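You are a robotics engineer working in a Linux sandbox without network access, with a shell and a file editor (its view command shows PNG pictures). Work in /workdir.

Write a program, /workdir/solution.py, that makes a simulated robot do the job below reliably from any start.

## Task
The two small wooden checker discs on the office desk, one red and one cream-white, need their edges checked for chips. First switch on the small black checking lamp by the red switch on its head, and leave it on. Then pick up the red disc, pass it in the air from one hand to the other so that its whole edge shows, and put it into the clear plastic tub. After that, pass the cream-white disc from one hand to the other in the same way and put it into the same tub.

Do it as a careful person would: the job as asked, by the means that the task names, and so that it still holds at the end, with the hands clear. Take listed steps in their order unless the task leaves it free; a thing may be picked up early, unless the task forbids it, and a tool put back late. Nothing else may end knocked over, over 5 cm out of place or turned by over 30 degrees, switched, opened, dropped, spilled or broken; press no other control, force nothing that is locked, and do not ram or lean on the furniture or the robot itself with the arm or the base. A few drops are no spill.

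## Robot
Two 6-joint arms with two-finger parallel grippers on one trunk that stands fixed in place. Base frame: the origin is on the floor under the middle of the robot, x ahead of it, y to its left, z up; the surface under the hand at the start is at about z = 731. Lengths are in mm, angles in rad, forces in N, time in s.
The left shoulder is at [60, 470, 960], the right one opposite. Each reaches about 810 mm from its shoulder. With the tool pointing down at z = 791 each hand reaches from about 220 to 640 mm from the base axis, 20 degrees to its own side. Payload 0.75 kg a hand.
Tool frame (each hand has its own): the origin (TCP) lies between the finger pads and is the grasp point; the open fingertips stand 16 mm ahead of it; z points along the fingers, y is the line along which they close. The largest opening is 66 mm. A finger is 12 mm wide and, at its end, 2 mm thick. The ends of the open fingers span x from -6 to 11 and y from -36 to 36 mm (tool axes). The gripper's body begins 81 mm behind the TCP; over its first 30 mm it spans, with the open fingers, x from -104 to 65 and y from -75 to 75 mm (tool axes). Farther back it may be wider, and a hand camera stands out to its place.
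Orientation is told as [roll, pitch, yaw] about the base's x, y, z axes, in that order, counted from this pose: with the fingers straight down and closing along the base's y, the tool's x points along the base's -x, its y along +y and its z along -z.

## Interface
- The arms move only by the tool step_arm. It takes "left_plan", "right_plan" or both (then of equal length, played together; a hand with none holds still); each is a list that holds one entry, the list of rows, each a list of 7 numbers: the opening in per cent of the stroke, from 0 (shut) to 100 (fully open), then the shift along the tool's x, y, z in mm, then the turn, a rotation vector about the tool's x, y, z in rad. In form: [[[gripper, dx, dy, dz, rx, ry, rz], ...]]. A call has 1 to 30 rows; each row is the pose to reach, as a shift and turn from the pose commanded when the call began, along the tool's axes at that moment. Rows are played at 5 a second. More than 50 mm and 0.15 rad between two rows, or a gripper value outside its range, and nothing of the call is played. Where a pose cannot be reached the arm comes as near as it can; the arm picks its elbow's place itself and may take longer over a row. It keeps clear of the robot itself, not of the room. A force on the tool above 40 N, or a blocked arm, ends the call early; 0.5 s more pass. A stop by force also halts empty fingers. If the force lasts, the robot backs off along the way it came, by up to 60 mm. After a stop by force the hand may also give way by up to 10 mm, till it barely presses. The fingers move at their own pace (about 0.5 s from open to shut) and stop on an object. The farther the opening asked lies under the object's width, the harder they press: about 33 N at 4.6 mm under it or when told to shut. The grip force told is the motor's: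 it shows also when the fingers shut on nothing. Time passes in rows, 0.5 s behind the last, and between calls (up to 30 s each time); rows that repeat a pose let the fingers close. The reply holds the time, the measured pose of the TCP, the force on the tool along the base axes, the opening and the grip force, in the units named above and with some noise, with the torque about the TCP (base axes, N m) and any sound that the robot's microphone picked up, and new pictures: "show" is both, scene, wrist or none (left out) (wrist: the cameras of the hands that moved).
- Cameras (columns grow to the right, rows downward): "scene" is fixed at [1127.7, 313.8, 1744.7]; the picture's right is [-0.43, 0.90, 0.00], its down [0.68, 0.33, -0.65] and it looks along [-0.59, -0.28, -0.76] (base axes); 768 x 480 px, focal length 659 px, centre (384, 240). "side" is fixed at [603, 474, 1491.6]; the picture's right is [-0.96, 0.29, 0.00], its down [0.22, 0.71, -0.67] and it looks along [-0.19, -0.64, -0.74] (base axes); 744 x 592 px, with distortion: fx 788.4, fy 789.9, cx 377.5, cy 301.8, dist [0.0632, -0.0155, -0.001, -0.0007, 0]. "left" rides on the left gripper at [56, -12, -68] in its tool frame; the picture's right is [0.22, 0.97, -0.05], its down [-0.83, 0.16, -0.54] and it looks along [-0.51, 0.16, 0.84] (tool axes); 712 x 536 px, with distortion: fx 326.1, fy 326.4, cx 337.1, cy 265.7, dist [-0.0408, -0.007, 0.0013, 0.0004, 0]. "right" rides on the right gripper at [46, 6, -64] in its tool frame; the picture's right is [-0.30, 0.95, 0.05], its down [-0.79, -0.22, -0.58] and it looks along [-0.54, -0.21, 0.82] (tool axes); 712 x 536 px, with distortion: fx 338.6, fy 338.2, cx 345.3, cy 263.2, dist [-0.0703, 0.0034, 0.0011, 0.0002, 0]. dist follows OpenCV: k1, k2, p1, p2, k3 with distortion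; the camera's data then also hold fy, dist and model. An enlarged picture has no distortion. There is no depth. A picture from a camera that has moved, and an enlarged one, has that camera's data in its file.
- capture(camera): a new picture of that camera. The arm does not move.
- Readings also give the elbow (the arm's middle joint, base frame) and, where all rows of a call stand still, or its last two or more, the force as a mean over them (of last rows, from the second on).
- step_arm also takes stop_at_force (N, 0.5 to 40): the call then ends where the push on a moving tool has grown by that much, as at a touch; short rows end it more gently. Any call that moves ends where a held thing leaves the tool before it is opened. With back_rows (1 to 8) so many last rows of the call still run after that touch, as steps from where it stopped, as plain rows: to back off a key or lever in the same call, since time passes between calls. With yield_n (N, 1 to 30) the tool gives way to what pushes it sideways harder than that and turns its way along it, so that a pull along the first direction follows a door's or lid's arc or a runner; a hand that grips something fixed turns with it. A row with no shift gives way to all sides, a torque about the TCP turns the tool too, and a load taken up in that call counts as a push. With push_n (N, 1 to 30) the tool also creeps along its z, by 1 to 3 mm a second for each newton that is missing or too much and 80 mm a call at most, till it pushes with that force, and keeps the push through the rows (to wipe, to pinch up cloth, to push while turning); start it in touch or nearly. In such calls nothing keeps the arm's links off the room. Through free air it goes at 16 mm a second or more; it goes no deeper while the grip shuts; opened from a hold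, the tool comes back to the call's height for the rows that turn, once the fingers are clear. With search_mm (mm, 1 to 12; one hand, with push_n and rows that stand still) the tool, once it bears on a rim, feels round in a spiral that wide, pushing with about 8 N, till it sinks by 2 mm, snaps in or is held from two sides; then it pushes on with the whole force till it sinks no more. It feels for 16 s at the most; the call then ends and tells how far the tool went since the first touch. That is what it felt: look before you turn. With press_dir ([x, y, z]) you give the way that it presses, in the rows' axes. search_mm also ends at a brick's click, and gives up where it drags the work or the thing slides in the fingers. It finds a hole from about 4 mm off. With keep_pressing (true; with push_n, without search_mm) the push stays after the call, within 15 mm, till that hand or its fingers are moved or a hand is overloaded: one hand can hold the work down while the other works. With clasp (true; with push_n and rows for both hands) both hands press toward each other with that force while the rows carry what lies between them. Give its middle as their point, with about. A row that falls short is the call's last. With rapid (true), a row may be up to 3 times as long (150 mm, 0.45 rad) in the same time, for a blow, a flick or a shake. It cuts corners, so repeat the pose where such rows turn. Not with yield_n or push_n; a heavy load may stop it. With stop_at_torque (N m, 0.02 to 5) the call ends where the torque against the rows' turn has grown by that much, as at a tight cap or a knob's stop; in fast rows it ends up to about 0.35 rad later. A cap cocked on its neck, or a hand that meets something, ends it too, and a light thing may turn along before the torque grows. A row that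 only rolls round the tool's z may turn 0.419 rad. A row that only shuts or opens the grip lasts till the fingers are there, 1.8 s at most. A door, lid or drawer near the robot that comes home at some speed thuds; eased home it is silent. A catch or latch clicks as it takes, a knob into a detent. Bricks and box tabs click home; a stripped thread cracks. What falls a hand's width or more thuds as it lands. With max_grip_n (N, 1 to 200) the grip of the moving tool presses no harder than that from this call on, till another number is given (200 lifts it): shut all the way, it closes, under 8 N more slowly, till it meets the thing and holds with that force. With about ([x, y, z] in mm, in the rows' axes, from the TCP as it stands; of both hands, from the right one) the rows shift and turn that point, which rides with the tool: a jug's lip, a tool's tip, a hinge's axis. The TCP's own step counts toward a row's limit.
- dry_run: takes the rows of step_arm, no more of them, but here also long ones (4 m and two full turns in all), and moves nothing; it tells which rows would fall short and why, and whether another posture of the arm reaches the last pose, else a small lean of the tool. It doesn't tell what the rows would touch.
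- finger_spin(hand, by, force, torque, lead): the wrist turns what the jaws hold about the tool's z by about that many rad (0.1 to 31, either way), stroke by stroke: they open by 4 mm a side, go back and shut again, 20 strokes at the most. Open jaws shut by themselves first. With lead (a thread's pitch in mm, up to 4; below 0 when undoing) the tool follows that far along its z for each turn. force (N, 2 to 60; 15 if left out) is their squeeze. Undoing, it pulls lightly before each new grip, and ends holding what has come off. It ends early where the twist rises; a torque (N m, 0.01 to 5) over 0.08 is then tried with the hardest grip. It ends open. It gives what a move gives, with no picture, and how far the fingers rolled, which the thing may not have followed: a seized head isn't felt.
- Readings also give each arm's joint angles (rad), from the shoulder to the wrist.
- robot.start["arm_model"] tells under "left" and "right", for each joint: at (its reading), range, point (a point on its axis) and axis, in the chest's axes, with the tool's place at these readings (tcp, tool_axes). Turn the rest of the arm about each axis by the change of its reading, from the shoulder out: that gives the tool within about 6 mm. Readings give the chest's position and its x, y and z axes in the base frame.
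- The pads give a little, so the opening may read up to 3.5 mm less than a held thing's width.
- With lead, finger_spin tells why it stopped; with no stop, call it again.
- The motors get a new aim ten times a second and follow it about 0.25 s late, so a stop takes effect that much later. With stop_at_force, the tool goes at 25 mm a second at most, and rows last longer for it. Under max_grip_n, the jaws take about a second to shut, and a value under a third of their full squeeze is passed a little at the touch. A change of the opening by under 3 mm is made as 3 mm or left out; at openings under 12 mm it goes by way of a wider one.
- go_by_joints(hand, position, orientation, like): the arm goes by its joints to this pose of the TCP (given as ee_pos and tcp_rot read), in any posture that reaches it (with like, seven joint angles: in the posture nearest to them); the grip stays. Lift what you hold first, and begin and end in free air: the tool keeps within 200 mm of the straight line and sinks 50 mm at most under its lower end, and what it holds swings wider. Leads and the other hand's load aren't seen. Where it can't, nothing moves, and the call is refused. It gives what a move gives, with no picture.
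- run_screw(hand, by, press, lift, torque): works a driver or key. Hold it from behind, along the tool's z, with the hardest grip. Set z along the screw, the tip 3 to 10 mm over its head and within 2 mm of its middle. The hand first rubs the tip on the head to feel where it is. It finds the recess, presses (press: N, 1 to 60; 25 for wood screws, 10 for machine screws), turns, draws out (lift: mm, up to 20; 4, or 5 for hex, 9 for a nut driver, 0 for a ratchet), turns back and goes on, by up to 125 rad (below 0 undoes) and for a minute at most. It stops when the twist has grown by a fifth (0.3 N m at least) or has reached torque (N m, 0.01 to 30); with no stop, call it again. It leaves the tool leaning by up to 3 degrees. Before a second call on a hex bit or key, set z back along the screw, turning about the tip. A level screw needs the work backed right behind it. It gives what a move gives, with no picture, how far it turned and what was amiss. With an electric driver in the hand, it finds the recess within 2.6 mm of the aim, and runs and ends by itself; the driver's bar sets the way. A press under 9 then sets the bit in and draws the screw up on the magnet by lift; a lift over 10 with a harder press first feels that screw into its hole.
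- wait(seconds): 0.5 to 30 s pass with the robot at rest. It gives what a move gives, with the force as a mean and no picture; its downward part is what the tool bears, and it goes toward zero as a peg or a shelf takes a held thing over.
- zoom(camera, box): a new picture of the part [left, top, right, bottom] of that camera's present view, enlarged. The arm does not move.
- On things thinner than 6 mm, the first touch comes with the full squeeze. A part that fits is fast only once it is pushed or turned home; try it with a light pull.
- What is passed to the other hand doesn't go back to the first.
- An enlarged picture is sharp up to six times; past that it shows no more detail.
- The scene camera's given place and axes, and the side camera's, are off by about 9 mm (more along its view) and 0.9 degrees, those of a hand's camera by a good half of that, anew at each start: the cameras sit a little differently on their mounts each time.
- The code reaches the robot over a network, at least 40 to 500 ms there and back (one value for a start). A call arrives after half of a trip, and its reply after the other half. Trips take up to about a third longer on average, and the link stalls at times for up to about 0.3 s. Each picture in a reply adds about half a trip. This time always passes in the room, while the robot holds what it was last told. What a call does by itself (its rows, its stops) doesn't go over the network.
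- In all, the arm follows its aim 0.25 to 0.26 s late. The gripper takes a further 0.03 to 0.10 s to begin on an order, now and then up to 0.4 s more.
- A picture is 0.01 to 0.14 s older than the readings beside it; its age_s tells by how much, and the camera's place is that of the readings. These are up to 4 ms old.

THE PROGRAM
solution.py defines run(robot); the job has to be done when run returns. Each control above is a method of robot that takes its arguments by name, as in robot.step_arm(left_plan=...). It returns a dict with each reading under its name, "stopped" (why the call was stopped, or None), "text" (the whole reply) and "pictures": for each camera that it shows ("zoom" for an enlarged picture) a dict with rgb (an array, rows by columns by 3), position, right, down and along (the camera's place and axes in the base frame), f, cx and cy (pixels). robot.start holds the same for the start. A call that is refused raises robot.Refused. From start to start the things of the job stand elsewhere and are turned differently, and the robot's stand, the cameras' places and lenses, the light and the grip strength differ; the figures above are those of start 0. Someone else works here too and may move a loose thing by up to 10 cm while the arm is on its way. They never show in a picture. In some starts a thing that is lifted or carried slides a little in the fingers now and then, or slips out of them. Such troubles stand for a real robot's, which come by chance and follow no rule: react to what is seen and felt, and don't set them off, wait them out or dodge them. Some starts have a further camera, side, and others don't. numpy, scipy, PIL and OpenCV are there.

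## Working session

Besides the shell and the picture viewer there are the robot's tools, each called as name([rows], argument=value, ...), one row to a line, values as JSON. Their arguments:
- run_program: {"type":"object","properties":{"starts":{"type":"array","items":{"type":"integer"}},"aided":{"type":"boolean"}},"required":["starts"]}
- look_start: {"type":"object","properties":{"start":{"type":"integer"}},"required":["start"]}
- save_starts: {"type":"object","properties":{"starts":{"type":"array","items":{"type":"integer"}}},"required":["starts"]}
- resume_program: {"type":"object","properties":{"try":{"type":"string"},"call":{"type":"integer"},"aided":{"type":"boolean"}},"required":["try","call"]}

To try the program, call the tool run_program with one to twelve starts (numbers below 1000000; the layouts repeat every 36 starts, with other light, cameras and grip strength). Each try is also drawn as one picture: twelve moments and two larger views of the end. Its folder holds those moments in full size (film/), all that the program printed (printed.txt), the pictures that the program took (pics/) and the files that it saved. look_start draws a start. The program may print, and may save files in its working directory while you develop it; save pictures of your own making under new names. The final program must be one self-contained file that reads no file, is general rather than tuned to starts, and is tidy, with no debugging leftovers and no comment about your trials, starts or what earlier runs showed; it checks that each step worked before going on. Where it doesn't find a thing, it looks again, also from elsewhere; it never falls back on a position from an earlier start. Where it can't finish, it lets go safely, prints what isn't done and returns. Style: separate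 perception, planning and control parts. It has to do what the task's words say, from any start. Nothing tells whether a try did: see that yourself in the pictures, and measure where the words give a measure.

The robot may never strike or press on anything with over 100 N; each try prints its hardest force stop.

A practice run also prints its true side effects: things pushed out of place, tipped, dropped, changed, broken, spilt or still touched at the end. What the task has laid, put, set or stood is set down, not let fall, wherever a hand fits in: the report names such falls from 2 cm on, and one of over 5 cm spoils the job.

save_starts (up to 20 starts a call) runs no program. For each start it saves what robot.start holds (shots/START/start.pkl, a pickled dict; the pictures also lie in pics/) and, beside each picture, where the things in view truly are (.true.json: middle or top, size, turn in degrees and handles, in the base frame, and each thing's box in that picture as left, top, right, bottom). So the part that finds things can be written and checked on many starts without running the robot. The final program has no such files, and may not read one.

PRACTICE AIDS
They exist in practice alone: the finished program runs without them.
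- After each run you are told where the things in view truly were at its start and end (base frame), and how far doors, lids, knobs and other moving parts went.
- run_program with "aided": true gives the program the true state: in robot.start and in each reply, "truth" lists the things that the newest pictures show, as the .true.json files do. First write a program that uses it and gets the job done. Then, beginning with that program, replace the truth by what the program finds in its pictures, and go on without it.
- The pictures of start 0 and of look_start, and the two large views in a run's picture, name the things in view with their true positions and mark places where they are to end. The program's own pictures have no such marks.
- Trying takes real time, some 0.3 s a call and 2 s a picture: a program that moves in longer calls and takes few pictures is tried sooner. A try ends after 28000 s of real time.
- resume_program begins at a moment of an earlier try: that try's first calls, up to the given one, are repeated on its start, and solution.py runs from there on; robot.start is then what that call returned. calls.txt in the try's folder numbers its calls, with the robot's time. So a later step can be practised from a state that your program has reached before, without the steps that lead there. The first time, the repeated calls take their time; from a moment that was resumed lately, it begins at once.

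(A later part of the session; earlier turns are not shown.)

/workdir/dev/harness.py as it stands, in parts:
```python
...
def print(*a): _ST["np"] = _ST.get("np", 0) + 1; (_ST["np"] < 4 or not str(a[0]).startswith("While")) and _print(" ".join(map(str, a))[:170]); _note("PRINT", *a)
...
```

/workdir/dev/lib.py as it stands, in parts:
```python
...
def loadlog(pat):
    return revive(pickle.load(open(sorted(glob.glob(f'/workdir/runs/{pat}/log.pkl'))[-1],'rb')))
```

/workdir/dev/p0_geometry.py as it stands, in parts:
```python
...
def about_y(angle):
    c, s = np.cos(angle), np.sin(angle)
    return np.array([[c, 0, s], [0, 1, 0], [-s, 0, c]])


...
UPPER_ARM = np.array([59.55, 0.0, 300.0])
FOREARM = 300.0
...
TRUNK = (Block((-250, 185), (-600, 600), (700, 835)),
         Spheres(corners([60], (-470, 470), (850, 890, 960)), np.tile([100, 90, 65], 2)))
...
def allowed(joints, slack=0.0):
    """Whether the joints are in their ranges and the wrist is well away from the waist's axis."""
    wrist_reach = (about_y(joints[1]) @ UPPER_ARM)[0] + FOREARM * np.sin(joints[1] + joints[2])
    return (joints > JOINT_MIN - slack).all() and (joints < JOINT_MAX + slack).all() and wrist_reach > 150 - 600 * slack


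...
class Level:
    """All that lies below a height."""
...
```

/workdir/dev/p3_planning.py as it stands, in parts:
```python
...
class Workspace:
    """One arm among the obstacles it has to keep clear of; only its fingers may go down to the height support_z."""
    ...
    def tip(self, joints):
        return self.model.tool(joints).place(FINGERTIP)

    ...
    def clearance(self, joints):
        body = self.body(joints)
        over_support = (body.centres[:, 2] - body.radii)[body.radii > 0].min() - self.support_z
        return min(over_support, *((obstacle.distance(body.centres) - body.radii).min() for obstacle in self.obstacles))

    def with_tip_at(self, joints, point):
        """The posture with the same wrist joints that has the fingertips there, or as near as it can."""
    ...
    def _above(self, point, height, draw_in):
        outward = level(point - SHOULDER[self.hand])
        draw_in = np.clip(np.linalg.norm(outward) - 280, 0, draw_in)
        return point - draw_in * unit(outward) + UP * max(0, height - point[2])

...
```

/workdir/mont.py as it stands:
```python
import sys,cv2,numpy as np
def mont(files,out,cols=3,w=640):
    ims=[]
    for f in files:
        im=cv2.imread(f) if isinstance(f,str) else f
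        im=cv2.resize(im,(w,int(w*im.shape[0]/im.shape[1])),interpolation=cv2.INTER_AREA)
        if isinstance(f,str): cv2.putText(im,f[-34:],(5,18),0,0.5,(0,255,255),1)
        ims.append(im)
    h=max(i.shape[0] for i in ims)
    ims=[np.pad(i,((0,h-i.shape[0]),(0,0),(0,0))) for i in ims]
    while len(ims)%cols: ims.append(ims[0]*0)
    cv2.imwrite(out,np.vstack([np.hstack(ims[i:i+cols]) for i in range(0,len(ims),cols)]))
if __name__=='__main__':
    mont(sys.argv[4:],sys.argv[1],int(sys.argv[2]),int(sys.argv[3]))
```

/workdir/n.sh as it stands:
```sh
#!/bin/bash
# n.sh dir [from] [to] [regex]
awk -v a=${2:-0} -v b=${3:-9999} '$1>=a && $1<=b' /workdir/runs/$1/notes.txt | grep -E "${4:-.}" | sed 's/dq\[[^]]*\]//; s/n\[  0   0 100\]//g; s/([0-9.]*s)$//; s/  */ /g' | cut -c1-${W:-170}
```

run_program(starts=[3600,7201,10802,14403,18004,21606,25207,28808,32409,36010])

```text
start 3600: the program ran to its end; ended at 297 s after 117 calls; force stops 0; side effects: none; picture: runs/022_start3600/film.png
truly, at the start (base frame, mm): bill lamp switch middle [610.0, -124.0, 877.0], turned to -25.0 degrees (shut -25.0, open 25.0); checker middle [450.0, -137.0, 736.0], turned 31.0 degrees; clear deli tub middle [620.0, 86.0, 764.0], turned -90.0 degrees; checker middle [411.0, -204.0, 736.0], turned 41.0 degrees; spare knob middle [595.0, -597.0, 974.0], turned -161.0 degrees; top second spares cabinet drawer middle [686.0, -573.0, 979.0], slid to 0.0 (shut 0.0, open 125.0); top third spares cabinet drawer middle [610.0, -633.0, 979.0], slid to 0.0 (shut 0.0, open 125.0); spare knob middle [611.0, -635.0, 974.0], turned -109.0 degrees; hose fitting middle [735.0, -479.0, 903.0], turned -80.0 degrees; top left spares cabinet drawer middle [761.0, -512.0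, 979.0], slid to 0.0 (shut 0.0, open 125.0); second second spares cabinet drawer middle [686.0, -573.0, 906.0], slid to 0.0 (shut 0.0, open 125.0); second third spares cabinet drawer middle [610.0, -633.0, 906.0], slid to 0.0 (shut 0.0, open 125.0); top right spares cabinet drawer middle [534.0, -694.0, 979.0], slid to 0.0 (shut 0.0, open 125.0); rubber foot middle [522.0, -678.0, 897.0], turned -110.0 degrees; star nozzle middle [656.0, -561.0, 824.0], turned -67.0 degrees; second left spares cabinet drawer middle [761.0, -512.0, 906.0], slid to 0.0 (shut 0.0, open 125.0)
truly, at the end (base frame, mm): bill lamp switch middle [610.0, -124.0, 889.0], turned to 25.0 degrees (shut -25.0, open 25.0); checker middle [640.0, 63.0, 752.0], turned -133.0 degrees; clear deli tub middle [621.0, 86.0, 764.0], turned -90.0 degrees; checker middle [597.0, 83.0, 752.0], turned 145.0 degrees; spare knob middle [595.0, -597.0, 974.0], turned -161.0 degrees; top right spares cabinet drawer middle [534.0, -694.0, 979.0], slid to 0.0 (shut 0.0, open 125.0); rubber foot middle [522.0, -678.0, 897.0], turned -110.0 degrees; top third spares cabinet drawer middle [610.0, -633.0, 979.0], slid to 0.0 (shut 0.0, open 125.0); spare knob middle [611.0, -635.0, 974.0], turned -109.0 degrees; second right spares cabinet drawer middle [534.0, -694.0, 906.0], slid to 0.0 (shut 0.0, open 125.0); second third spares cabinet drawer middle [610.0, -633.0, 906.0], slid to 0.0 (shut 0.0, open 125.0)
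truly, parts that move: bill lamp switch turns from -25 (shut) to 25 (open) degrees: -25 at the start, -25 to 25 on the way, 25 at the end; top second spares cabinet drawer slides from 0 (shut) to 125 (open) mm: 0 at the start, 0 to 0 on the way, 0 at the end; top third spares cabinet drawer slides from 0 (shut) to 125 (open) mm: 0 at the start, 0 to 0 on the way, 0 at the end; top left spares cabinet drawer slides from 0 (shut) to 125 (open) mm: 0 at the start, 0 to 0 on the way, 0 at the end; second second spares cabinet drawer slides from 0 (shut) to 125 (open) mm: 0 at the start, 0 to 0 on the way, 0 at the end; second third spares cabinet drawer slides from 0 (shut) to 125 (open) mm: 0 at the start, 0 to 0 on the way, 0 at the end; top right spares cabinet drawer slides from 0 (shut) to 125 (open) mm: 0 at the start, 0 to 0 on the way, 0 at the end; second left spares cabinet drawer slides from 0 (shut) to 125 (open) mm: 0 at the start, 0 to 0 on the way, 0 at the end
The lamp is on and both discs are in the tub.
calls 117 clock 296.8

start 7201: the program ran to its end; ended at 324 s after 117 calls; force stops 0; side effects: none; picture: runs/022_start7201/film.png
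truly, at the start (base frame, mm): bill lamp switch middle [608.0, -39.0, 870.0], turned to -25.0 degrees (shut -25.0, open 25.0); checker middle [362.0, -94.0, 728.0], turned -168.0 degrees; clear deli tub middle [675.0, 269.0, 759.0], turned -61.0 degrees; checker middle [492.0, -175.0, 728.0], turned -35.0 degrees
truly, at the end (base frame, mm): bill lamp switch middle [608.0, -39.0, 882.0], turned to 25.0 degrees (shut -25.0, open 25.0); checker middle [689.0, 267.0, 732.0], turned -56.0 degrees; clear deli tub middle [675.0, 269.0, 759.0], turned -61.0 degrees; checker middle [686.0, 247.0, 740.0], turned -170.0 degrees; spare knob middle [644.0, -518.0, 967.0], turned -175.0 degrees; top right spares cabinet drawer middle [618.0, -614.0, 972.0], slid to 0.0 (shut 0.0, open 125.0); rubber foot middle [603.0, -600.0, 890.0], turned -102.0 degrees
truly, parts that move: bill lamp switch turns from -25 (shut) to 25 (open) degrees: -25 at the start, -25 to 25 on the way, 25 at the end; top office desk drawer slides from 0 (shut) to 525 (open) mm: 0 at the start, 0 to 0 on the way, 0 at the end; top second spares cabinet drawer slides from 0 (shut) to 125 (open) mm: 0 at the start, 0 to 0 on the way, 0 at the end; second second spares cabinet drawer slides from 0 (shut) to 125 (open) mm: 0 at the start, 0 to 0 on the way, 0 at the end; top left spares cabinet drawer slides from 0 (shut) to 125 (open) mm: 0 at the start, 0 to 0 on the way, 0 at the end; top third spares cabinet drawer slides from 0 (shut) to 125 (open) mm: 0 at the start, 0 to 0 on the way, 0 at the end; second left spares cabinet drawer slides from 0 (shut) to 125 (open) mm: 0 at the start, 0 to 0 on the way, 0 at the end; second third spares cabinet drawer slides from 0 (shut) to 125 (open) mm: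 0 at the start, 0 to 0 on the way, 0 at the end
The lamp is on and both discs are in the tub.
calls 117 clock 323.7

start 10802: the program ran to its end; ended at 296 s after 116 calls; force stops 0; side effects: none; picture: runs/022_start10802/film.png
truly, at the start (base frame, mm): bill lamp switch middle [525.0, 323.0, 883.0], turned to -25.0 degrees (shut -25.0, open 25.0); checker middle [481.0, 32.0, 741.0], turned 35.0 degrees; clear deli tub middle [420.0, 624.0, 771.0], turned -172.0 degrees; checker middle [463.0, 127.0, 741.0], turned -82.0 degrees; desk phone zero key middle [586.0, 615.0, 775.0], slid to -0.0 (shut 0.0, open 2.0); desk phone nine key middle [605.0, 595.0, 780.0], slid to -0.0 (shut 0.0, open 2.0)
truly, at the end (base frame, mm): bill lamp switch middle [525.0, 323.0, 894.0], turned to 25.0 degrees (shut -25.0, open 25.0); checker middle [439.0, 609.0, 745.0], turned -166.0 degrees; clear deli tub middle [420.0, 624.0, 771.0], turned -172.0 degrees; checker middle [447.0, 640.0, 756.0], turned -62.0 degrees
truly, parts that move: bill lamp switch turns from -25 (shut) to 25 (open) degrees: -25 at the start, -25 to 25 on the way, 25 at the end; desk phone zero key slides from 0 (shut) to 2 (open) mm: -0 at the start, -0 to -0 on the way, -0 at the end; desk phone nine key slides from 0 (shut) to 2 (open) mm: -0 at the start, -0 to -0 on the way, -0 at the end; top office desk drawer slides from 0 (shut) to 525 (open) mm: 0 at the start, 0 to 0 on the way, 0 at the end; top right spares cabinet drawer slides from 0 (shut) to 125 (open) mm: 0 at the start, 0 to 0 on the way, 0 at the end; second right spares cabinet drawer slides from 0 (shut) to 125 (open) mm: 0 at the start, 0 to 0 on the way, 0 at the end; top third spares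 cabinet drawer slides from 0 (shut) to 125 (open) mm: 0 at the start, 0 to 0 on the way, 0 at the end; second third spares cabinet drawer slides from 0 (shut) to 125 (open) mm: 0 at the start, 0 to 0 on the way, 0 at the end
The lamp is on and both discs are in the tub.
calls 116 clock 296.1

start 14403: the program ran to its end; ended at 127 s after 62 calls; force stops 0; side effects: none; picture: runs/022_start14403/film.png
truly, at the start (base frame, mm): bill lamp switch middle [530.0, -141.0, 876.0], turned to -25.0 degrees (shut -25.0, open 25.0); checker middle [314.0, -346.0, 734.0], turned -112.0 degrees; clear deli tub middle [535.0, 42.0, 764.0], turned -143.0 degrees; checker middle [396.0, -132.0, 734.0], turned 150.0 degrees; spare knob middle [549.0, -603.0, 973.0], turned -172.0 degrees; hose fitting middle [666.0, -512.0, 902.0], turned -76.0 degrees; top second spares cabinet drawer middle [634.0, -584.0, 978.0], slid to 0.0 (shut 0.0, open 125.0); top left spares cabinet drawer middle [706.0, -519.0, 978.0], slid to 0.0 (shut 0.0, open 125.0); star nozzle middle [595.0, -556.0, 823.0], turned -80.0 degrees; second second spares cabinet drawer middle [634.0, -584.0, 905.0], slid to 0.0 (shut 0.0, open 125.0); second left spares cabinet drawer middle [706.0, -519.0, 905.0], slid to 0.0 (shut 0.0, open 125.0); top third spares cabinet drawer middle [563.0, -650.0, 978.0], slid to 0.0 (shut 0.0, open 125.0); hose fitting middle [707.0, -521.0, 902.0], turned -80.0 degrees; spare knob middle [564.0, -652.0, 973.0], turned -105.0 degrees; second third spares cabinet drawer middle [563.0, -650.0, 905.0], slid to 0.0 (shut 0.0, open 125.0); third second spares cabinet drawer middle [634.0, -584.0, 832.0], slid to 0.0 (shut 0.0, open 125.0)
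truly, at the end (base frame, mm): bill lamp switch middle [530.0, -141.0, 888.0], turned to 25.0 degrees (shut -25.0, open 25.0); checker middle [314.0, -346.0, 734.0], turned -112.0 degrees; clear deli tub middle [535.0, 42.0, 764.0], turned -143.0 degrees; checker middle [396.0, -132.0, 734.0], turned 150.0 degrees; spare knob middle [549.0, -603.0, 973.0], turned -172.0 degrees; top third spares cabinet drawer middle [563.0, -650.0, 978.0], slid to 0.0 (shut 0.0, open 125.0); spare knob middle [564.0, -652.0, 973.0], turned -105.0 degrees; top right spares cabinet drawer middle [491.0, -715.0, 978.0], slid to 0.0 (shut 0.0, open 125.0); rubber foot middle [477.0, -700.0, 896.0], turned -107.0 degrees; top second spares cabinet drawer middle [634.0, -584.0, 978.0], slid to 0.0 (shut 0.0, open 125.0); second third spares cabinet drawer middle [563.0, -650.0, 905.0], slid to 0.0 (shut 0.0, open 125.0); star nozzle middle [595.0, -556.0, 823.0], turned -80.0 degrees; second right spares cabinet drawer middle [491.0, -715.0, 905.0], slid to 0.0 (shut 0.0, open 125.0); second second spares cabinet drawer middle [634.0, -584.0, 905.0], slid to 0.0 (shut 0.0, open 125.0); tap washer middle [549.0, -634.0, 817.0], turned 149.0 degrees
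truly, parts that move: bill lamp switch turns from -25 (shut) to 25 (open) degrees: -25 at the start, -25 to 25 on the way, 25 at the end; top second spares cabinet drawer slides from 0 (shut) to 125 (open) mm: 0 at the start, 0 to 0 on the way, 0 at the end; top left spares cabinet drawer slides from 0 (shut) to 125 (open) mm: 0 at the start, 0 to 0 on the way, 0 at the end; second second spares cabinet drawer slides from 0 (shut) to 125 (open) mm: 0 at the start, 0 to 0 on the way, 0 at the end; second left spares cabinet drawer slides from 0 (shut) to 125 (open) mm: 0 at the start, 0 to 0 on the way, 0 at the end; top third spares cabinet drawer slides from 0 (shut) to 125 (open) mm: 0 at the start, 0 to 0 on the way, 0 at the end; second third spares cabinet drawer slides from 0 (shut) to 125 (open) mm: 0 at the start, 0 to 0 on the way, 0 at the end; third second spares cabinet drawer slides from 0 (shut) to 125 (open) mm: 0 at the start, 0 to 0 on the way, 0 at the end
While passing the red disc over and into the tub: no free way for the right hand
While passing the red disc over and into the tub: no free way for the right hand
While passing the red disc over and into the tub: no free way for the right hand
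Not done: passing the red disc over and into the tub; passing the white disc over and into the tub
calls 62 clock 126.8

start 18004: the program ran to its end; ended at 316 s after 114 calls; force stops 0; side effects: none; picture: runs/022_start18004/film.png
truly, at the start (base frame, mm): bill lamp switch middle [621.0, 36.0, 883.0], turned to -25.0 degrees (shut -25.0, open 25.0); checker middle [315.0, -79.0, 741.0], turned 99.0 degrees; clear deli tub middle [618.0, 270.0, 772.0], turned 44.0 degrees; checker middle [541.0, -79.0, 741.0], turned 168.0 degrees; top office desk drawer middle [458.0, -237.0, 606.0], slid to 0.0 (shut 0.0, open 525.0)
truly, at the end (base frame, mm): bill lamp switch middle [621.0, 36.0, 895.0], turned to 25.0 degrees (shut -25.0, open 25.0); checker middle [634.0, 249.0, 756.0], turned -147.0 degrees; clear deli tub middle [618.0, 270.0, 772.0], turned 44.0 degrees; checker middle [636.0, 280.0, 745.0], turned -41.0 degrees; top right spares cabinet drawer middle [671.0, -537.0, 985.0], slid to 0.0 (shut 0.0, open 125.0); spare knob middle [711.0, -420.0, 979.0], turned -128.0 degrees; second right spares cabinet drawer middle [671.0, -537.0, 912.0], slid to 0.0 (shut 0.0, open 125.0)
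truly, parts that move: bill lamp switch turns from -25 (shut) to 25 (open) degrees: -25 at the start, -25 to 25 on the way, 25 at the end; top office desk drawer slides from 0 (shut) to 525 (open) mm: 0 at the start, 0 to 0 on the way, 0 at the end; top second spares cabinet drawer slides from 0 (shut) to 125 (open) mm: 0 at the start, 0 to 0 on the way, 0 at the end; second second spares cabinet drawer slides from 0 (shut) to 125 (open) mm: 0 at the start, 0 to 0 on the way, 0 at the end; top third spares cabinet drawer slides from 0 (shut) to 125 (open) mm: 0 at the start, 0 to 0 on the way, 0 at the end; top left spares cabinet drawer slides from 0 (shut) to 125 (open) mm: 0 at the start, 0 to 0 on the way, 0 at the end; second third spares cabinet drawer slides from 0 (shut) to 125 (open) mm: 0 at the start, 0 to 0 on the way, 0 at the end; second left spares cabinet drawer slides from 0 (shut) to 125 (open) mm: 0 at the start, 0 to 0 on the way, 0 at the end
The lamp is on and both discs are in the tub.
calls 114 clock 316.2

start 21606: the program ran to its end; ended at 285 s after 121 calls; force stops 0; side effects: none; picture: runs/022_start21606/film.png
truly, at the start (base frame, mm): bill lamp switch middle [603.0, -4.0, 872.0], turned to -25.0 degrees (shut -25.0, open 25.0); checker middle [484.0, -258.0, 731.0], turned 23.0 degrees; clear deli tub middle [681.0, 302.0, 759.0], turned 80.0 degrees; checker middle [369.0, -134.0, 731.0], turned 108.0 degrees
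truly, at the end (base frame, mm): bill lamp switch middle [603.0, -4.0, 884.0], turned to 25.0 degrees (shut -25.0, open 25.0); checker middle [710.0, 294.0, 746.0], turned 69.0 degrees; clear deli tub middle [681.0, 302.0, 759.0], turned 80.0 degrees; checker middle [673.0, 291.0, 746.0], turned -3.0 degrees; top right spares cabinet drawer middle [648.0, -577.0, 974.0], slid to 0.0 (shut 0.0, open 125.0); second right spares cabinet drawer middle [648.0, -577.0, 901.0], slid to 0.0 (shut 0.0, open 125.0)
truly, parts that move: bill lamp switch turns from -25 (shut) to 25 (open) degrees: -25 at the start, -25 to 25 on the way, 25 at the end; top office desk drawer slides from 0 (shut) to 525 (open) mm: 0 at the start, 0 to 0 on the way, 0 at the end; top second spares cabinet drawer slides from 0 (shut) to 125 (open) mm: 0 at the start, 0 to 0 on the way, 0 at the end; top third spares cabinet drawer slides from 0 (shut) to 125 (open) mm: 0 at the start, 0 to 0 on the way, 0 at the end; second second spares cabinet drawer slides from 0 (shut) to 125 (open) mm: 0 at the start, 0 to 0 on the way, 0 at the end; second third spares cabinet drawer slides from 0 (shut) to 125 (open) mm: 0 at the start, 0 to 0 on the way, 0 at the end; top left spares cabinet drawer slides from 0 (shut) to 125 (open) mm: 0 at the start, 0 to 0 on the way, 0 at the end; top right spares cabinet drawer slides from 0 (shut) to 125 (open) mm: 0 at the start, 0 to 0 on the way, 0 at the end
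The lamp is on and both discs are in the tub.
calls 121 clock 285.4

start 25207: the program ran to its end; ended at 284 s after 116 calls; force stops 0; side effects: none; picture: runs/022_start25207/film.png
truly, at the start (base frame, mm): bill lamp switch middle [622.0, -51.0, 876.0], turned to -25.0 degrees (shut -25.0, open 25.0); checker middle [508.0, -240.0, 735.0], turned -127.0 degrees; clear deli tub middle [699.0, 265.0, 763.0], turned -140.0 degrees; checker middle [572.0, -87.0, 735.0], turned 168.0 degrees
truly, at the end (base frame, mm): bill lamp switch middle [622.0, -51.0, 888.0], turned to 25.0 degrees (shut -25.0, open 25.0); checker middle [700.0, 237.0, 750.0], turned 13.0 degrees; clear deli tub middle [699.0, 264.0, 763.0], turned -140.0 degrees; checker middle [724.0, 265.0, 750.0], turned -111.0 degrees; spare knob middle [662.0, -527.0, 973.0], turned -157.0 degrees; top right spares cabinet drawer middle [625.0, -626.0, 978.0], slid to 0.0 (shut 0.0, open 125.0); rubber foot middle [610.0, -612.0, 896.0], turned -102.0 degrees
truly, parts that move: bill lamp switch turns from -25 (shut) to 25 (open) degrees: -25 at the start, -25 to 25 on the way, 25 at the end; top office desk drawer slides from 0 (shut) to 525 (open) mm: 0 at the start, 0 to 0 on the way, 0 at the end; second second spares cabinet drawer slides from 0 (shut) to 125 (open) mm: 0 at the start, 0 to 0 on the way, 0 at the end; top second spares cabinet drawer slides from 0 (shut) to 125 (open) mm: 0 at the start, 0 to 0 on the way, 0 at the end; second left spares cabinet drawer slides from 0 (shut) to 125 (open) mm: 0 at the start, 0 to 0 on the way, 0 at the end; top left spares cabinet drawer slides from 0 (shut) to 125 (open) mm: 0 at the start, 0 to 0 on the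 way, 0 at the end; third second spares cabinet drawer slides from 0 (shut) to 125 (open) mm: 0 at the start, 0 to 0 on the way, 0 at the end; second third spares cabinet drawer slides from 0 (shut) to 125 (open) mm: 0 at the start, 0 to 0 on the way, 0 at the end
The lamp is on and both discs are in the tub.
calls 116 clock 284.2

start 28808: the program ran to its end; ended at 336 s after 139 calls; force stops 0; side effects: none; picture: runs/022_start28808/film.png
truly, at the start (base frame, mm): bill lamp switch middle [497.0, 371.0, 874.0], turned to -25.0 degrees (shut -25.0, open 25.0); checker middle [375.0, -14.0, 733.0], turned -144.0 degrees; clear deli tub middle [377.0, 535.0, 762.0], turned -21.0 degrees; checker middle [481.0, 293.0, 733.0], turned -21.0 degrees; desk phone zero key middle [502.0, 673.0, 766.0], slid to -0.0 (shut 0.0, open 2.0); desk phone middle [550.0, 700.0, 771.0], turned -100.0 degrees
truly, at the end (base frame, mm): bill lamp switch middle [497.0, 371.0, 886.0], turned to 25.0 degrees (shut -25.0, open 25.0); checker middle [399.0, 559.0, 747.0], turned -50.0 degrees; clear deli tub middle [377.0, 535.0, 762.0], turned -21.0 degrees; checker middle [402.0, 523.0, 747.0], turned 81.0 degrees
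truly, parts that move: bill lamp switch turns from -25 (shut) to 25 (open) degrees: -25 at the start, -25 to 25 on the way, 25 at the end; desk phone zero key slides from 0 (shut) to 2 (open) mm: -0 at the start, -0 to -0 on the way, -0 at the end; top office desk drawer slides from 0 (shut) to 525 (open) mm: 0 at the start, 0 to 0 on the way, 0 at the end; top right spares cabinet drawer slides from 0 (shut) to 125 (open) mm: 0 at the start, 0 to 0 on the way, 0 at the end; second right spares cabinet drawer slides from 0 (shut) to 125 (open) mm: 0 at the start, 0 to 0 on the way, 0 at the end; top third spares cabinet drawer slides from 0 (shut) to 125 (open) mm: 0 at the start, 0 to 0 on the way, 0 at the end; top left spares cabinet drawer slides from 0 (shut) to 125 (open) mm: 0 at the start, 0 to 0 on the way, 0 at the end; top second spares cabinet drawer slides from 0 (shut) to 125 (open) mm: 0 at the start, 0 to 0 on the way, 0 at the end
The lamp is on and both discs are in the tub.
calls 139 clock 336.2

start 32409: the program ran to its end; ended at 288 s after 123 calls; force stops 0; side effects: none; picture: runs/022_start32409/film.png
truly, at the start (base frame, mm): bill lamp switch middle [594.0, -33.0, 875.0], turned to -25.0 degrees (shut -25.0, open 25.0); checker middle [413.0, -276.0, 734.0], turned -75.0 degrees; clear deli tub middle [671.0, 269.0, 763.0], turned 101.0 degrees; checker middle [446.0, -103.0, 734.0], turned 97.0 degrees
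truly, at the end (base frame, mm): bill lamp switch middle [594.0, -33.0, 887.0], turned to 25.0 degrees (shut -25.0, open 25.0); checker middle [697.0, 261.0, 749.0], turned -110.0 degrees; clear deli tub middle [671.0, 269.0, 763.0], turned 101.0 degrees; checker middle [673.0, 240.0, 749.0], turned 165.0 degrees; spare knob middle [641.0, -531.0, 972.0], turned -178.0 degrees; top right spares cabinet drawer middle [618.0, -608.0, 977.0], slid to 0.0 (shut 0.0, open 125.0); rubber foot middle [603.0, -595.0, 895.0], turned -100.0 degrees; second right spares cabinet drawer middle [618.0, -608.0, 904.0], slid to 0.0 (shut 0.0, open 125.0); top third spares cabinet drawer middle [682.0, -535.0, 977.0], slid to 0.0 (shut 0.0, open 125.0)
truly, parts that move: bill lamp switch turns from -25 (shut) to 25 (open) degrees: -25 at the start, -25 to 25 on the way, 25 at the end; top office desk drawer slides from 0 (shut) to 525 (open) mm: 0 at the start, 0 to 0 on the way, 0 at the end; second third spares cabinet drawer slides from 0 (shut) to 125 (open) mm: 0 at the start, 0 to 0 on the way, 0 at the end; top third spares cabinet drawer slides from 0 (shut) to 125 (open) mm: 0 at the start, 0 to 0 on the way, 0 at the end; second second spares cabinet drawer slides from 0 (shut) to 125 (open) mm: 0 at the start, 0 to 0 on the way, 0 at the end; top second spares cabinet drawer slides from 0 (shut) to 125 (open) mm: 0 at the start, 0 to 0 on the way, 0 at the end; top left spares cabinet drawer slides from 0 (shut) to 125 (open) mm: 0 at the start, 0 to 0 on the way, 0 at the end; second left spares cabinet drawer slides from 0 (shut) to 125 (open) mm: 0 at the start, 0 to 0 on the way, 0 at the end
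The lamp is on and both discs are in the tub.
calls 123 clock 287.7

start 36010: the program ran to its end; ended at 296 s after 122 calls; force stops 0; side effects: none; picture: runs/022_start36010/film.png
truly, at the start (base frame, mm): bill lamp switch middle [589.0, -62.0, 873.0], turned to -25.0 degrees (shut -25.0, open 25.0); checker middle [437.0, -260.0, 731.0], turned 50.0 degrees; clear deli tub middle [626.0, 159.0, 761.0], turned 23.0 degrees; checker middle [467.0, -164.0, 731.0], turned -100.0 degrees
truly, at the end (base frame, mm): bill lamp switch middle [589.0, -62.0, 884.0], turned to 25.0 degrees (shut -25.0, open 25.0); checker middle [619.0, 156.0, 735.0], turned 134.0 degrees; clear deli tub middle [625.0, 159.0, 761.0], turned 23.0 degrees; checker middle [651.0, 142.0, 748.0], turned 66.0 degrees; spare knob middle [622.0, -526.0, 969.0], turned -159.0 degrees; top right spares cabinet drawer middle [568.0, -636.0, 974.0], slid to 0.0 (shut 0.0, open 125.0); rubber foot middle [554.0, -622.0, 892.0], turned -105.0 degrees; top third spares cabinet drawer middle [637.0, -569.0, 974.0], slid to 0.0 (shut 0.0, open 125.0); second right spares cabinet drawer middle [568.0, -636.0, 901.0], slid to 0.0 (shut 0.0, open 125.0); spare knob middle [639.0, -571.0, 969.0], turned -103.0 degrees; second third spares cabinet drawer middle [637.0, -569.0, 901.0], slid to 0.0 (shut 0.0, open 125.0); rubber foot middle [585.0, -653.0, 892.0], turned -167.0 degrees; third right spares cabinet drawer middle [568.0, -636.0, 828.0], slid to 0.0 (shut 0.0, open 125.0); star nozzle middle [657.0, -479.0, 819.0], turned 110.0 degrees
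truly, parts that move: bill lamp switch turns from -25 (shut) to 25 (open) degrees: -25 at the start, -25 to 25 on the way, 25 at the end; top office desk drawer slides from 0 (shut) to 525 (open) mm: 0 at the start, 0 to 0 on the way, 0 at the end; top third spares cabinet drawer slides from 0 (shut) to 125 (open) mm: 0 at the start, 0 to 0 on the way, 0 at the end; top right spares cabinet drawer slides from 0 (shut) to 125 (open) mm: 0 at the start, 0 to 0 on the way, 0 at the end; second second spares cabinet drawer slides from 0 (shut) to 125 (open) mm: 0 at the start, 0 to 0 on the way, 0 at the end; top second spares cabinet drawer slides from 0 (shut) to 125 (open) mm: 0 at the start, 0 to 0 on the way, 0 at the end; second third spares cabinet drawer slides from 0 (shut) to 125 (open) mm: 0 at the start, 0 to 0 on the way, 0 at the end; third second spares cabinet drawer slides from 0 (shut) to 125 (open) mm: 0 at the start, 0 to 0 on the way, 0 at the end
The lamp is on and both discs are in the tub.
calls 122 clock 295.8
```

```bash
cd /workdir && W=190 ./n.sh runs/022_start14403 30 62 . | head -70
```

```text
awk: fatal: cannot open file `/workdir/runs/runs/022_start14403/notes.txt' for reading: No such file or directory
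```

```bash
cd /workdir && cat dev/lib.py n.sh; ls runs/022_start14403 runs/022_start14403/pics
```

```text
import pickle,json,time,sys,os
sys.path.insert(0,'/workdir')
from mont import mont
for f in sorted(os.listdir('/workdir/dev')):
    if f[0]=='p' and f[1].isdigit():exec(compile(open(f'/workdir/dev/{f}').read(),f,'exec'))
np.set_printoptions(precision=2,suppress=True,linewidth=200)
def rd(r,h): return Pose(r[h+'_ee_pos'],Rotation.from_euler('xyz',r[h+'_tcp_rot']).as_matrix()@POINTING_DOWN)
def load004(st):
    log=pickle.load(open(f'runs/004_start{st}/log.pkl','rb'));s=log[0][1]
    mounts={h:rd(s,h).inverse()@given_pose(s['pictures'][h]) for h in HANDS}
    V={h:[] for h in HANDS}
    for tag,r in log:
        if tag=='view':
            for h in r['pictures']:
                q=np.delete(r[h+'_joint angles'],2)
                q2=min(ideal_joints(h,rd(r,h)),key=lambda a:np.abs(a-q).sum())
                V[h].append(View(r['pictures'][h],h,q2,66))
    mid=np.mean([o['centre'] for o in s['truth'] if o['name']=='checker'],0)
    c=Calibration(mounts);fn=f'/tmp/cal{st}.pkl'
    if not os.path.exists(fn):
        c.survey([V[h][i] for h in HANDS for i in range(2,18,2)],mid);pickle.dump(([c.models[h].errors for h in HANDS],c.desk_z),open(fn,'wb'))
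    e,c.desk_z=pickle.load(open(fn,'rb'))
    for h,x in zip(HANDS,e):c.models[h]=c.models[h].with_errors(x)
    for h in HANDS:
        for v in V[h]:c.place(v)
    return s,c,V
def true_lamp(T):
    o=[o for o in T if 'switch' in o['name']][0]
    return Lamp(o['pivot'],heading(o['axis'])+np.pi/2,np.radians(o['now']))
def draw(v,bodies,k=1,im=None,col=(0,255,0),gamma=1):
    if im is None: im=cv2.resize(((v.rgb[...,::-1]/255.)**gamma*255).astype('u1'),None,fx=k,fy=k,interpolation=cv2.INTER_CUBIC)
    for b in bodies:
        p=((v.project(b)+.5)*k-.5)
        if len(b)==8:
            for i in range(8):
                for j in(1,2,4):
                    if not i&j:
                        l=(v.project(np.linspace(b[i],b[i|j],12))+.5)*k-.5
                        cv2.polylines(im,[(l*8).astype('i4')],False,col,1,cv2.LINE_AA,3)
        else: cv2.polylines(im,[cv2.convexHull((p*8).astype('i4'))],True,col,1,cv2.LINE_AA,3)
    return im
def crop(v,im,pt,mm,k=1,out=400):
    c=(v.project(np.asarray(pt))+.5)*k-.5;r=max(4,int(mm*v.pixels_per_mm(pt)*k))
    return cv2.resize(cv2.getRectSubPix(im,(min(2*r,3000),)*2,tuple(map(float,c))),(out,out),interpolation=cv2.INTER_AREA)
def revive(x):
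    if isinstance(x,tuple) and len(x)==3 and isinstance(x[0],str) and x[0]=='@':
        o=object.__new__(globals()[x[1]]);o.__dict__.update(revive(x[2]))
        if x[1]=='View':o._features={}
        if x[1]=='Tub':o=Tub(o.position,o.scale)
        if x[1]=='Lamp':o=Lamp(o.position,o.facing,o.lever_angle)
        return o
    if isinstance(x,tuple) and len(x)==3 and isinstance(x[0],str) and x[0]=='@t':
        try:return globals()[x[1]](*revive(x[2]))
        except Exception:return revive(x[2])
    if isinstance(x,(list,tuple)):return [revive(v) for v in x]
    if isinstance(x,dict):return {k:revive(v) for k,v in x.items()}
    return x
import glob
def loadlog(pat):
    return revive(pickle.load(open(sorted(glob.glob(f'/workdir/runs/{pat}/log.pkl'))[-1],'rb')))
#!/bin/bash
# n.sh dir [from] [to] [regex]
awk -v a=${2:-0} -v b=${3:-9999} '$1>=a && $1<=b' /workdir/runs/$1/notes.txt | grep -E "${4:-.}" | sed 's/dq\[[^]]*\]//; s/n\[  0   0 100\]//g; s/([0-9.]*s)$//; s/  */ /g' | cut -c1-${W:-170}
runs/022_start14403:
calls.txt
film
film.png
log.pkl
notes.txt
pics
printed.txt
solution.py

runs/022_start14403/pics:
000_left.json
000_left.png
000_right.json
000_right.png
000_scene.json
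000_scene.png
000_side.json
000_side.png
006_right.json
006_right.png
009_right.json
009_right.png
012_right.json
012_right.png
014_right.json
014_right.png
017_right.json
017_right.png
021_left.json
021_left.png
023_left.json
023_left.png
026_left.json
026_left.png
028_left.json
028_left.png
031_left.json
031_left.png
034_left.json
034_left.png
036_left.json
036_left.png
041_right.json
041_right.png
043_right.json
043_right.png
061_right.json
061_right.png
064_right.json
064_right.png
```

```bash
cd /workdir && W=190 ./n.sh 022_start14403 25 62 . | grep -v find_ | grep -v pry | head -50
```

```text
 25 57.5 follow left miss 2.3 d[-2.1 0.2 0.7] tip[480.7 181.9 278.6] F[-21 11 -9]
 27 60.5 follow left miss 2.4 d[-2.1 -0.1 -1.1] tip[405.3 101.9 281.2] F[0 0 4]
 28 61.3 #44 fit_tub 1.00 tub [529.6 38.5 728.5] s1.028 
 28 61.3 > attempt switching on the lamp
 28 61.3 > switch_on_lamp
 28 61.3 #45 plan_flip right az-32 tilt88 yz0.00 q[ 56 62 67 94 -88 -50] 
 29 65.0 follow left miss 2.7 d[-1.8 -0.5 -1.9] tip[278.7 363. 299.6] F[ 9 -8 6]
 29 65.0 > inspect_lamp right
 30 71.1 follow right miss 1.1 d[-0.8 -0.5 0.5] tip[486.4 -66.7 139.3] F[-11 -21 8]
 32 73.6 follow right miss 1.2 d[-0.4 -1. 0.3] tip[ 479.6 -115.9 123.5] F[ 7 14 -11]
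 33 74.5 #46 fit_lamp 0.99 lamp [ 535.1 -158.5 884.8] f131.6 a-30.0 
 34 76.6 set_opening right 0.0 -> 0.0
 35 79.7 follow right miss 1.7 d[-1.5 -0.5 0.6] tip[ 526. -148. 124.4] F[ 8 13 -10]
 39 83.9 settle right miss 2.0 d[ 0.4 -0. -1.9] tip[ 527.9 -147.5 121.9] F[-1 -1 -8]
 43 89.8 follow right miss 1.3 d[-0.9 -0.4 -0.8] tip[ 526.6 -147.9 123. ] F[ 9 12 -10]
 44 92.7 follow right miss 0.3 d[-0. 0. -0.3] tip[ 481.1 -118. 125.5] F[ -7 -17 8]
 45 94.7 set_opening right 66.0 -> 65.9
 45 94.7 > inspect_lamp right
 46 96.5 follow right miss 1.7 d[ 0.6 -1.4 -0.6] tip[422.6 -82. 142.6] F[ 7 19 -11]
 48 99.3 follow right miss 1.8 d[-0.3 0.1 1.7] tip[ 480.8 -117.9 127.5] F[-10 -17 8]
 49 100.1 #47 fit_lamp 0.81 lamp [ 535.9 -158.1 880.7] f133.9 a24.8 
 49 100.1 > attempt passing the red disc over and into the tub
 49 100.1 > move_disc red
 49 100.1 > pick_up red right
 49 100.1 > reach_round red right
 49 100.1 #48 plan_grasp q[ 40 19 147 94 -22 -33] 
 49 100.1 PRINT While passing the red disc over and into the tub: no free way for the right hand
 49 100.1 > recover
 50 102.1 set_opening left 66.0 -> 65.9
 51 103.7 set_opening right 66.0 -> 65.9
 51 103.7 > move_disc red
 51 103.7 > pick_up red right
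 51 103.7 > reach_round red right
 51 103.7 #49 plan_grasp q[ 40 19 147 94 -22 -33] 
 51 103.7 PRINT While passing the red disc over and into the tub: no free way for the right hand
 51 103.7 > recover
 52 105.5 set_opening left 66.0 -> 65.9
 53 107.1 set_opening right 66.0 -> 65.9
 53 107.1 > move_disc red
 53 107.1 > pick_up red right
 53 107.1 > reach_round red right
 53 107.1 #50 plan_grasp q[ 40 19 147 94 -22 -33] 
 53 107.1 PRINT While passing the red disc over and into the tub: no free way for the right hand
 53 107.1 > recover
 54 109.0 set_opening left 66.0 -> 65.9
 55 110.6 set_opening right 66.0 -> 65.9
 55 110.6 > move_disc red
 55 110.6 > pick_up red right
 55 110.6 > reach_round red right
 55 110.6 #51 plan_grasp q[ 40 19 147 94 -22 -33] 
```

```bash
cd /workdir && cat > /tmp/r1.py <<'EOF'
exec(open('dev/lib.py').read())
L=loadlog('022_start14403')
name,call,a,k,r,_=L[48]
space,disc,near=a
print(np.degrees(near),np.degrees(r), disc.position)
sp=Workspace(space.model,50,[*TRUNK,Level(728.5),L[47][4].thing,L[44][4].thing,disc])
start,goal=near,r[0]
print(sp.clearance(start),sp.clearance(goal),sp.tip(start),sp.tip(goal))
ends=(sp.tip(start),sp.tip(goal));base=728.5+205
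wr=lambda j:(about_y(j[1]) @ UPPER_ARM)[0] + FOREARM * np.sin(j[1] + j[2])
print(wr(goal),wr(r[1]))
for rise,d in itertools.product((0,35,70,130),(0,50)):
    stops=[sp.with_tip_at(j,sp._above(e,base+rise,d)) for j,e in zip((start,goal),ends)]
    print(rise,d,[np.degrees(s).round() for s in stops],[allowed(s,.05) for s in stops],[round(wr(s)) for s in stops])
EOF
python3 /tmp/r1.py
```

```text
[ 61.82  60.34  67.8   97.53 -92.38 -49.93] [[ 43.84   9.3  148.74 116.06 -24.53 -52.85]
 [ 40.04  19.41 146.75  93.93 -21.68 -32.83]] [ 307.51 -348.7   732.97]
52.81309027543954 23.218463466012143 [ 480.81 -117.94  855.94] [ 293.12 -343.77  767.93]
219.43237863475193 227.62727741678887
0 0 [array([ 62.,  50.,  71.,  98., -92., -50.]), array([ 44., -39., 161., 116., -25., -53.])] [np.True_, np.False_] [525, 111]
0 50 [array([ 64.,  42.,  89.,  98., -92., -50.]), array([ 44., -39., 161., 116., -25., -53.])] [np.True_, np.False_] [472, 111]
35 0 [array([ 62.,  46.,  71.,  98., -92., -50.]), array([ 44., -47., 161., 116., -25., -53.])] [np.True_, np.False_] [524, 94]
35 50 [array([ 64.,  37.,  89.,  98., -92., -50.]), array([ 44., -47., 161., 116., -25., -53.])] [np.True_, np.False_] [471, 94]
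70 0 [array([ 62.,  43.,  71.,  98., -92., -50.]), array([ 44., -54., 160., 116., -25., -53.])] [np.True_, np.False_] [522, 81]
70 50 [array([ 64.,  33.,  88.,  98., -92., -50.]), array([ 44., -54., 160., 116., -25., -53.])] [np.True_, np.False_] [470, 81]
130 0 [array([ 62.,  38.,  67.,  98., -92., -50.]), array([ 44., -60., 157., 116., -25., -53.])] [np.True_, np.False_] [520, 67]
130 50 [array([ 64.,  27.,  85.,  98., -92., -50.]), array([ 44., -60., 157., 116., -25., -53.])] [np.True_, np.False_] [468, 67]
```

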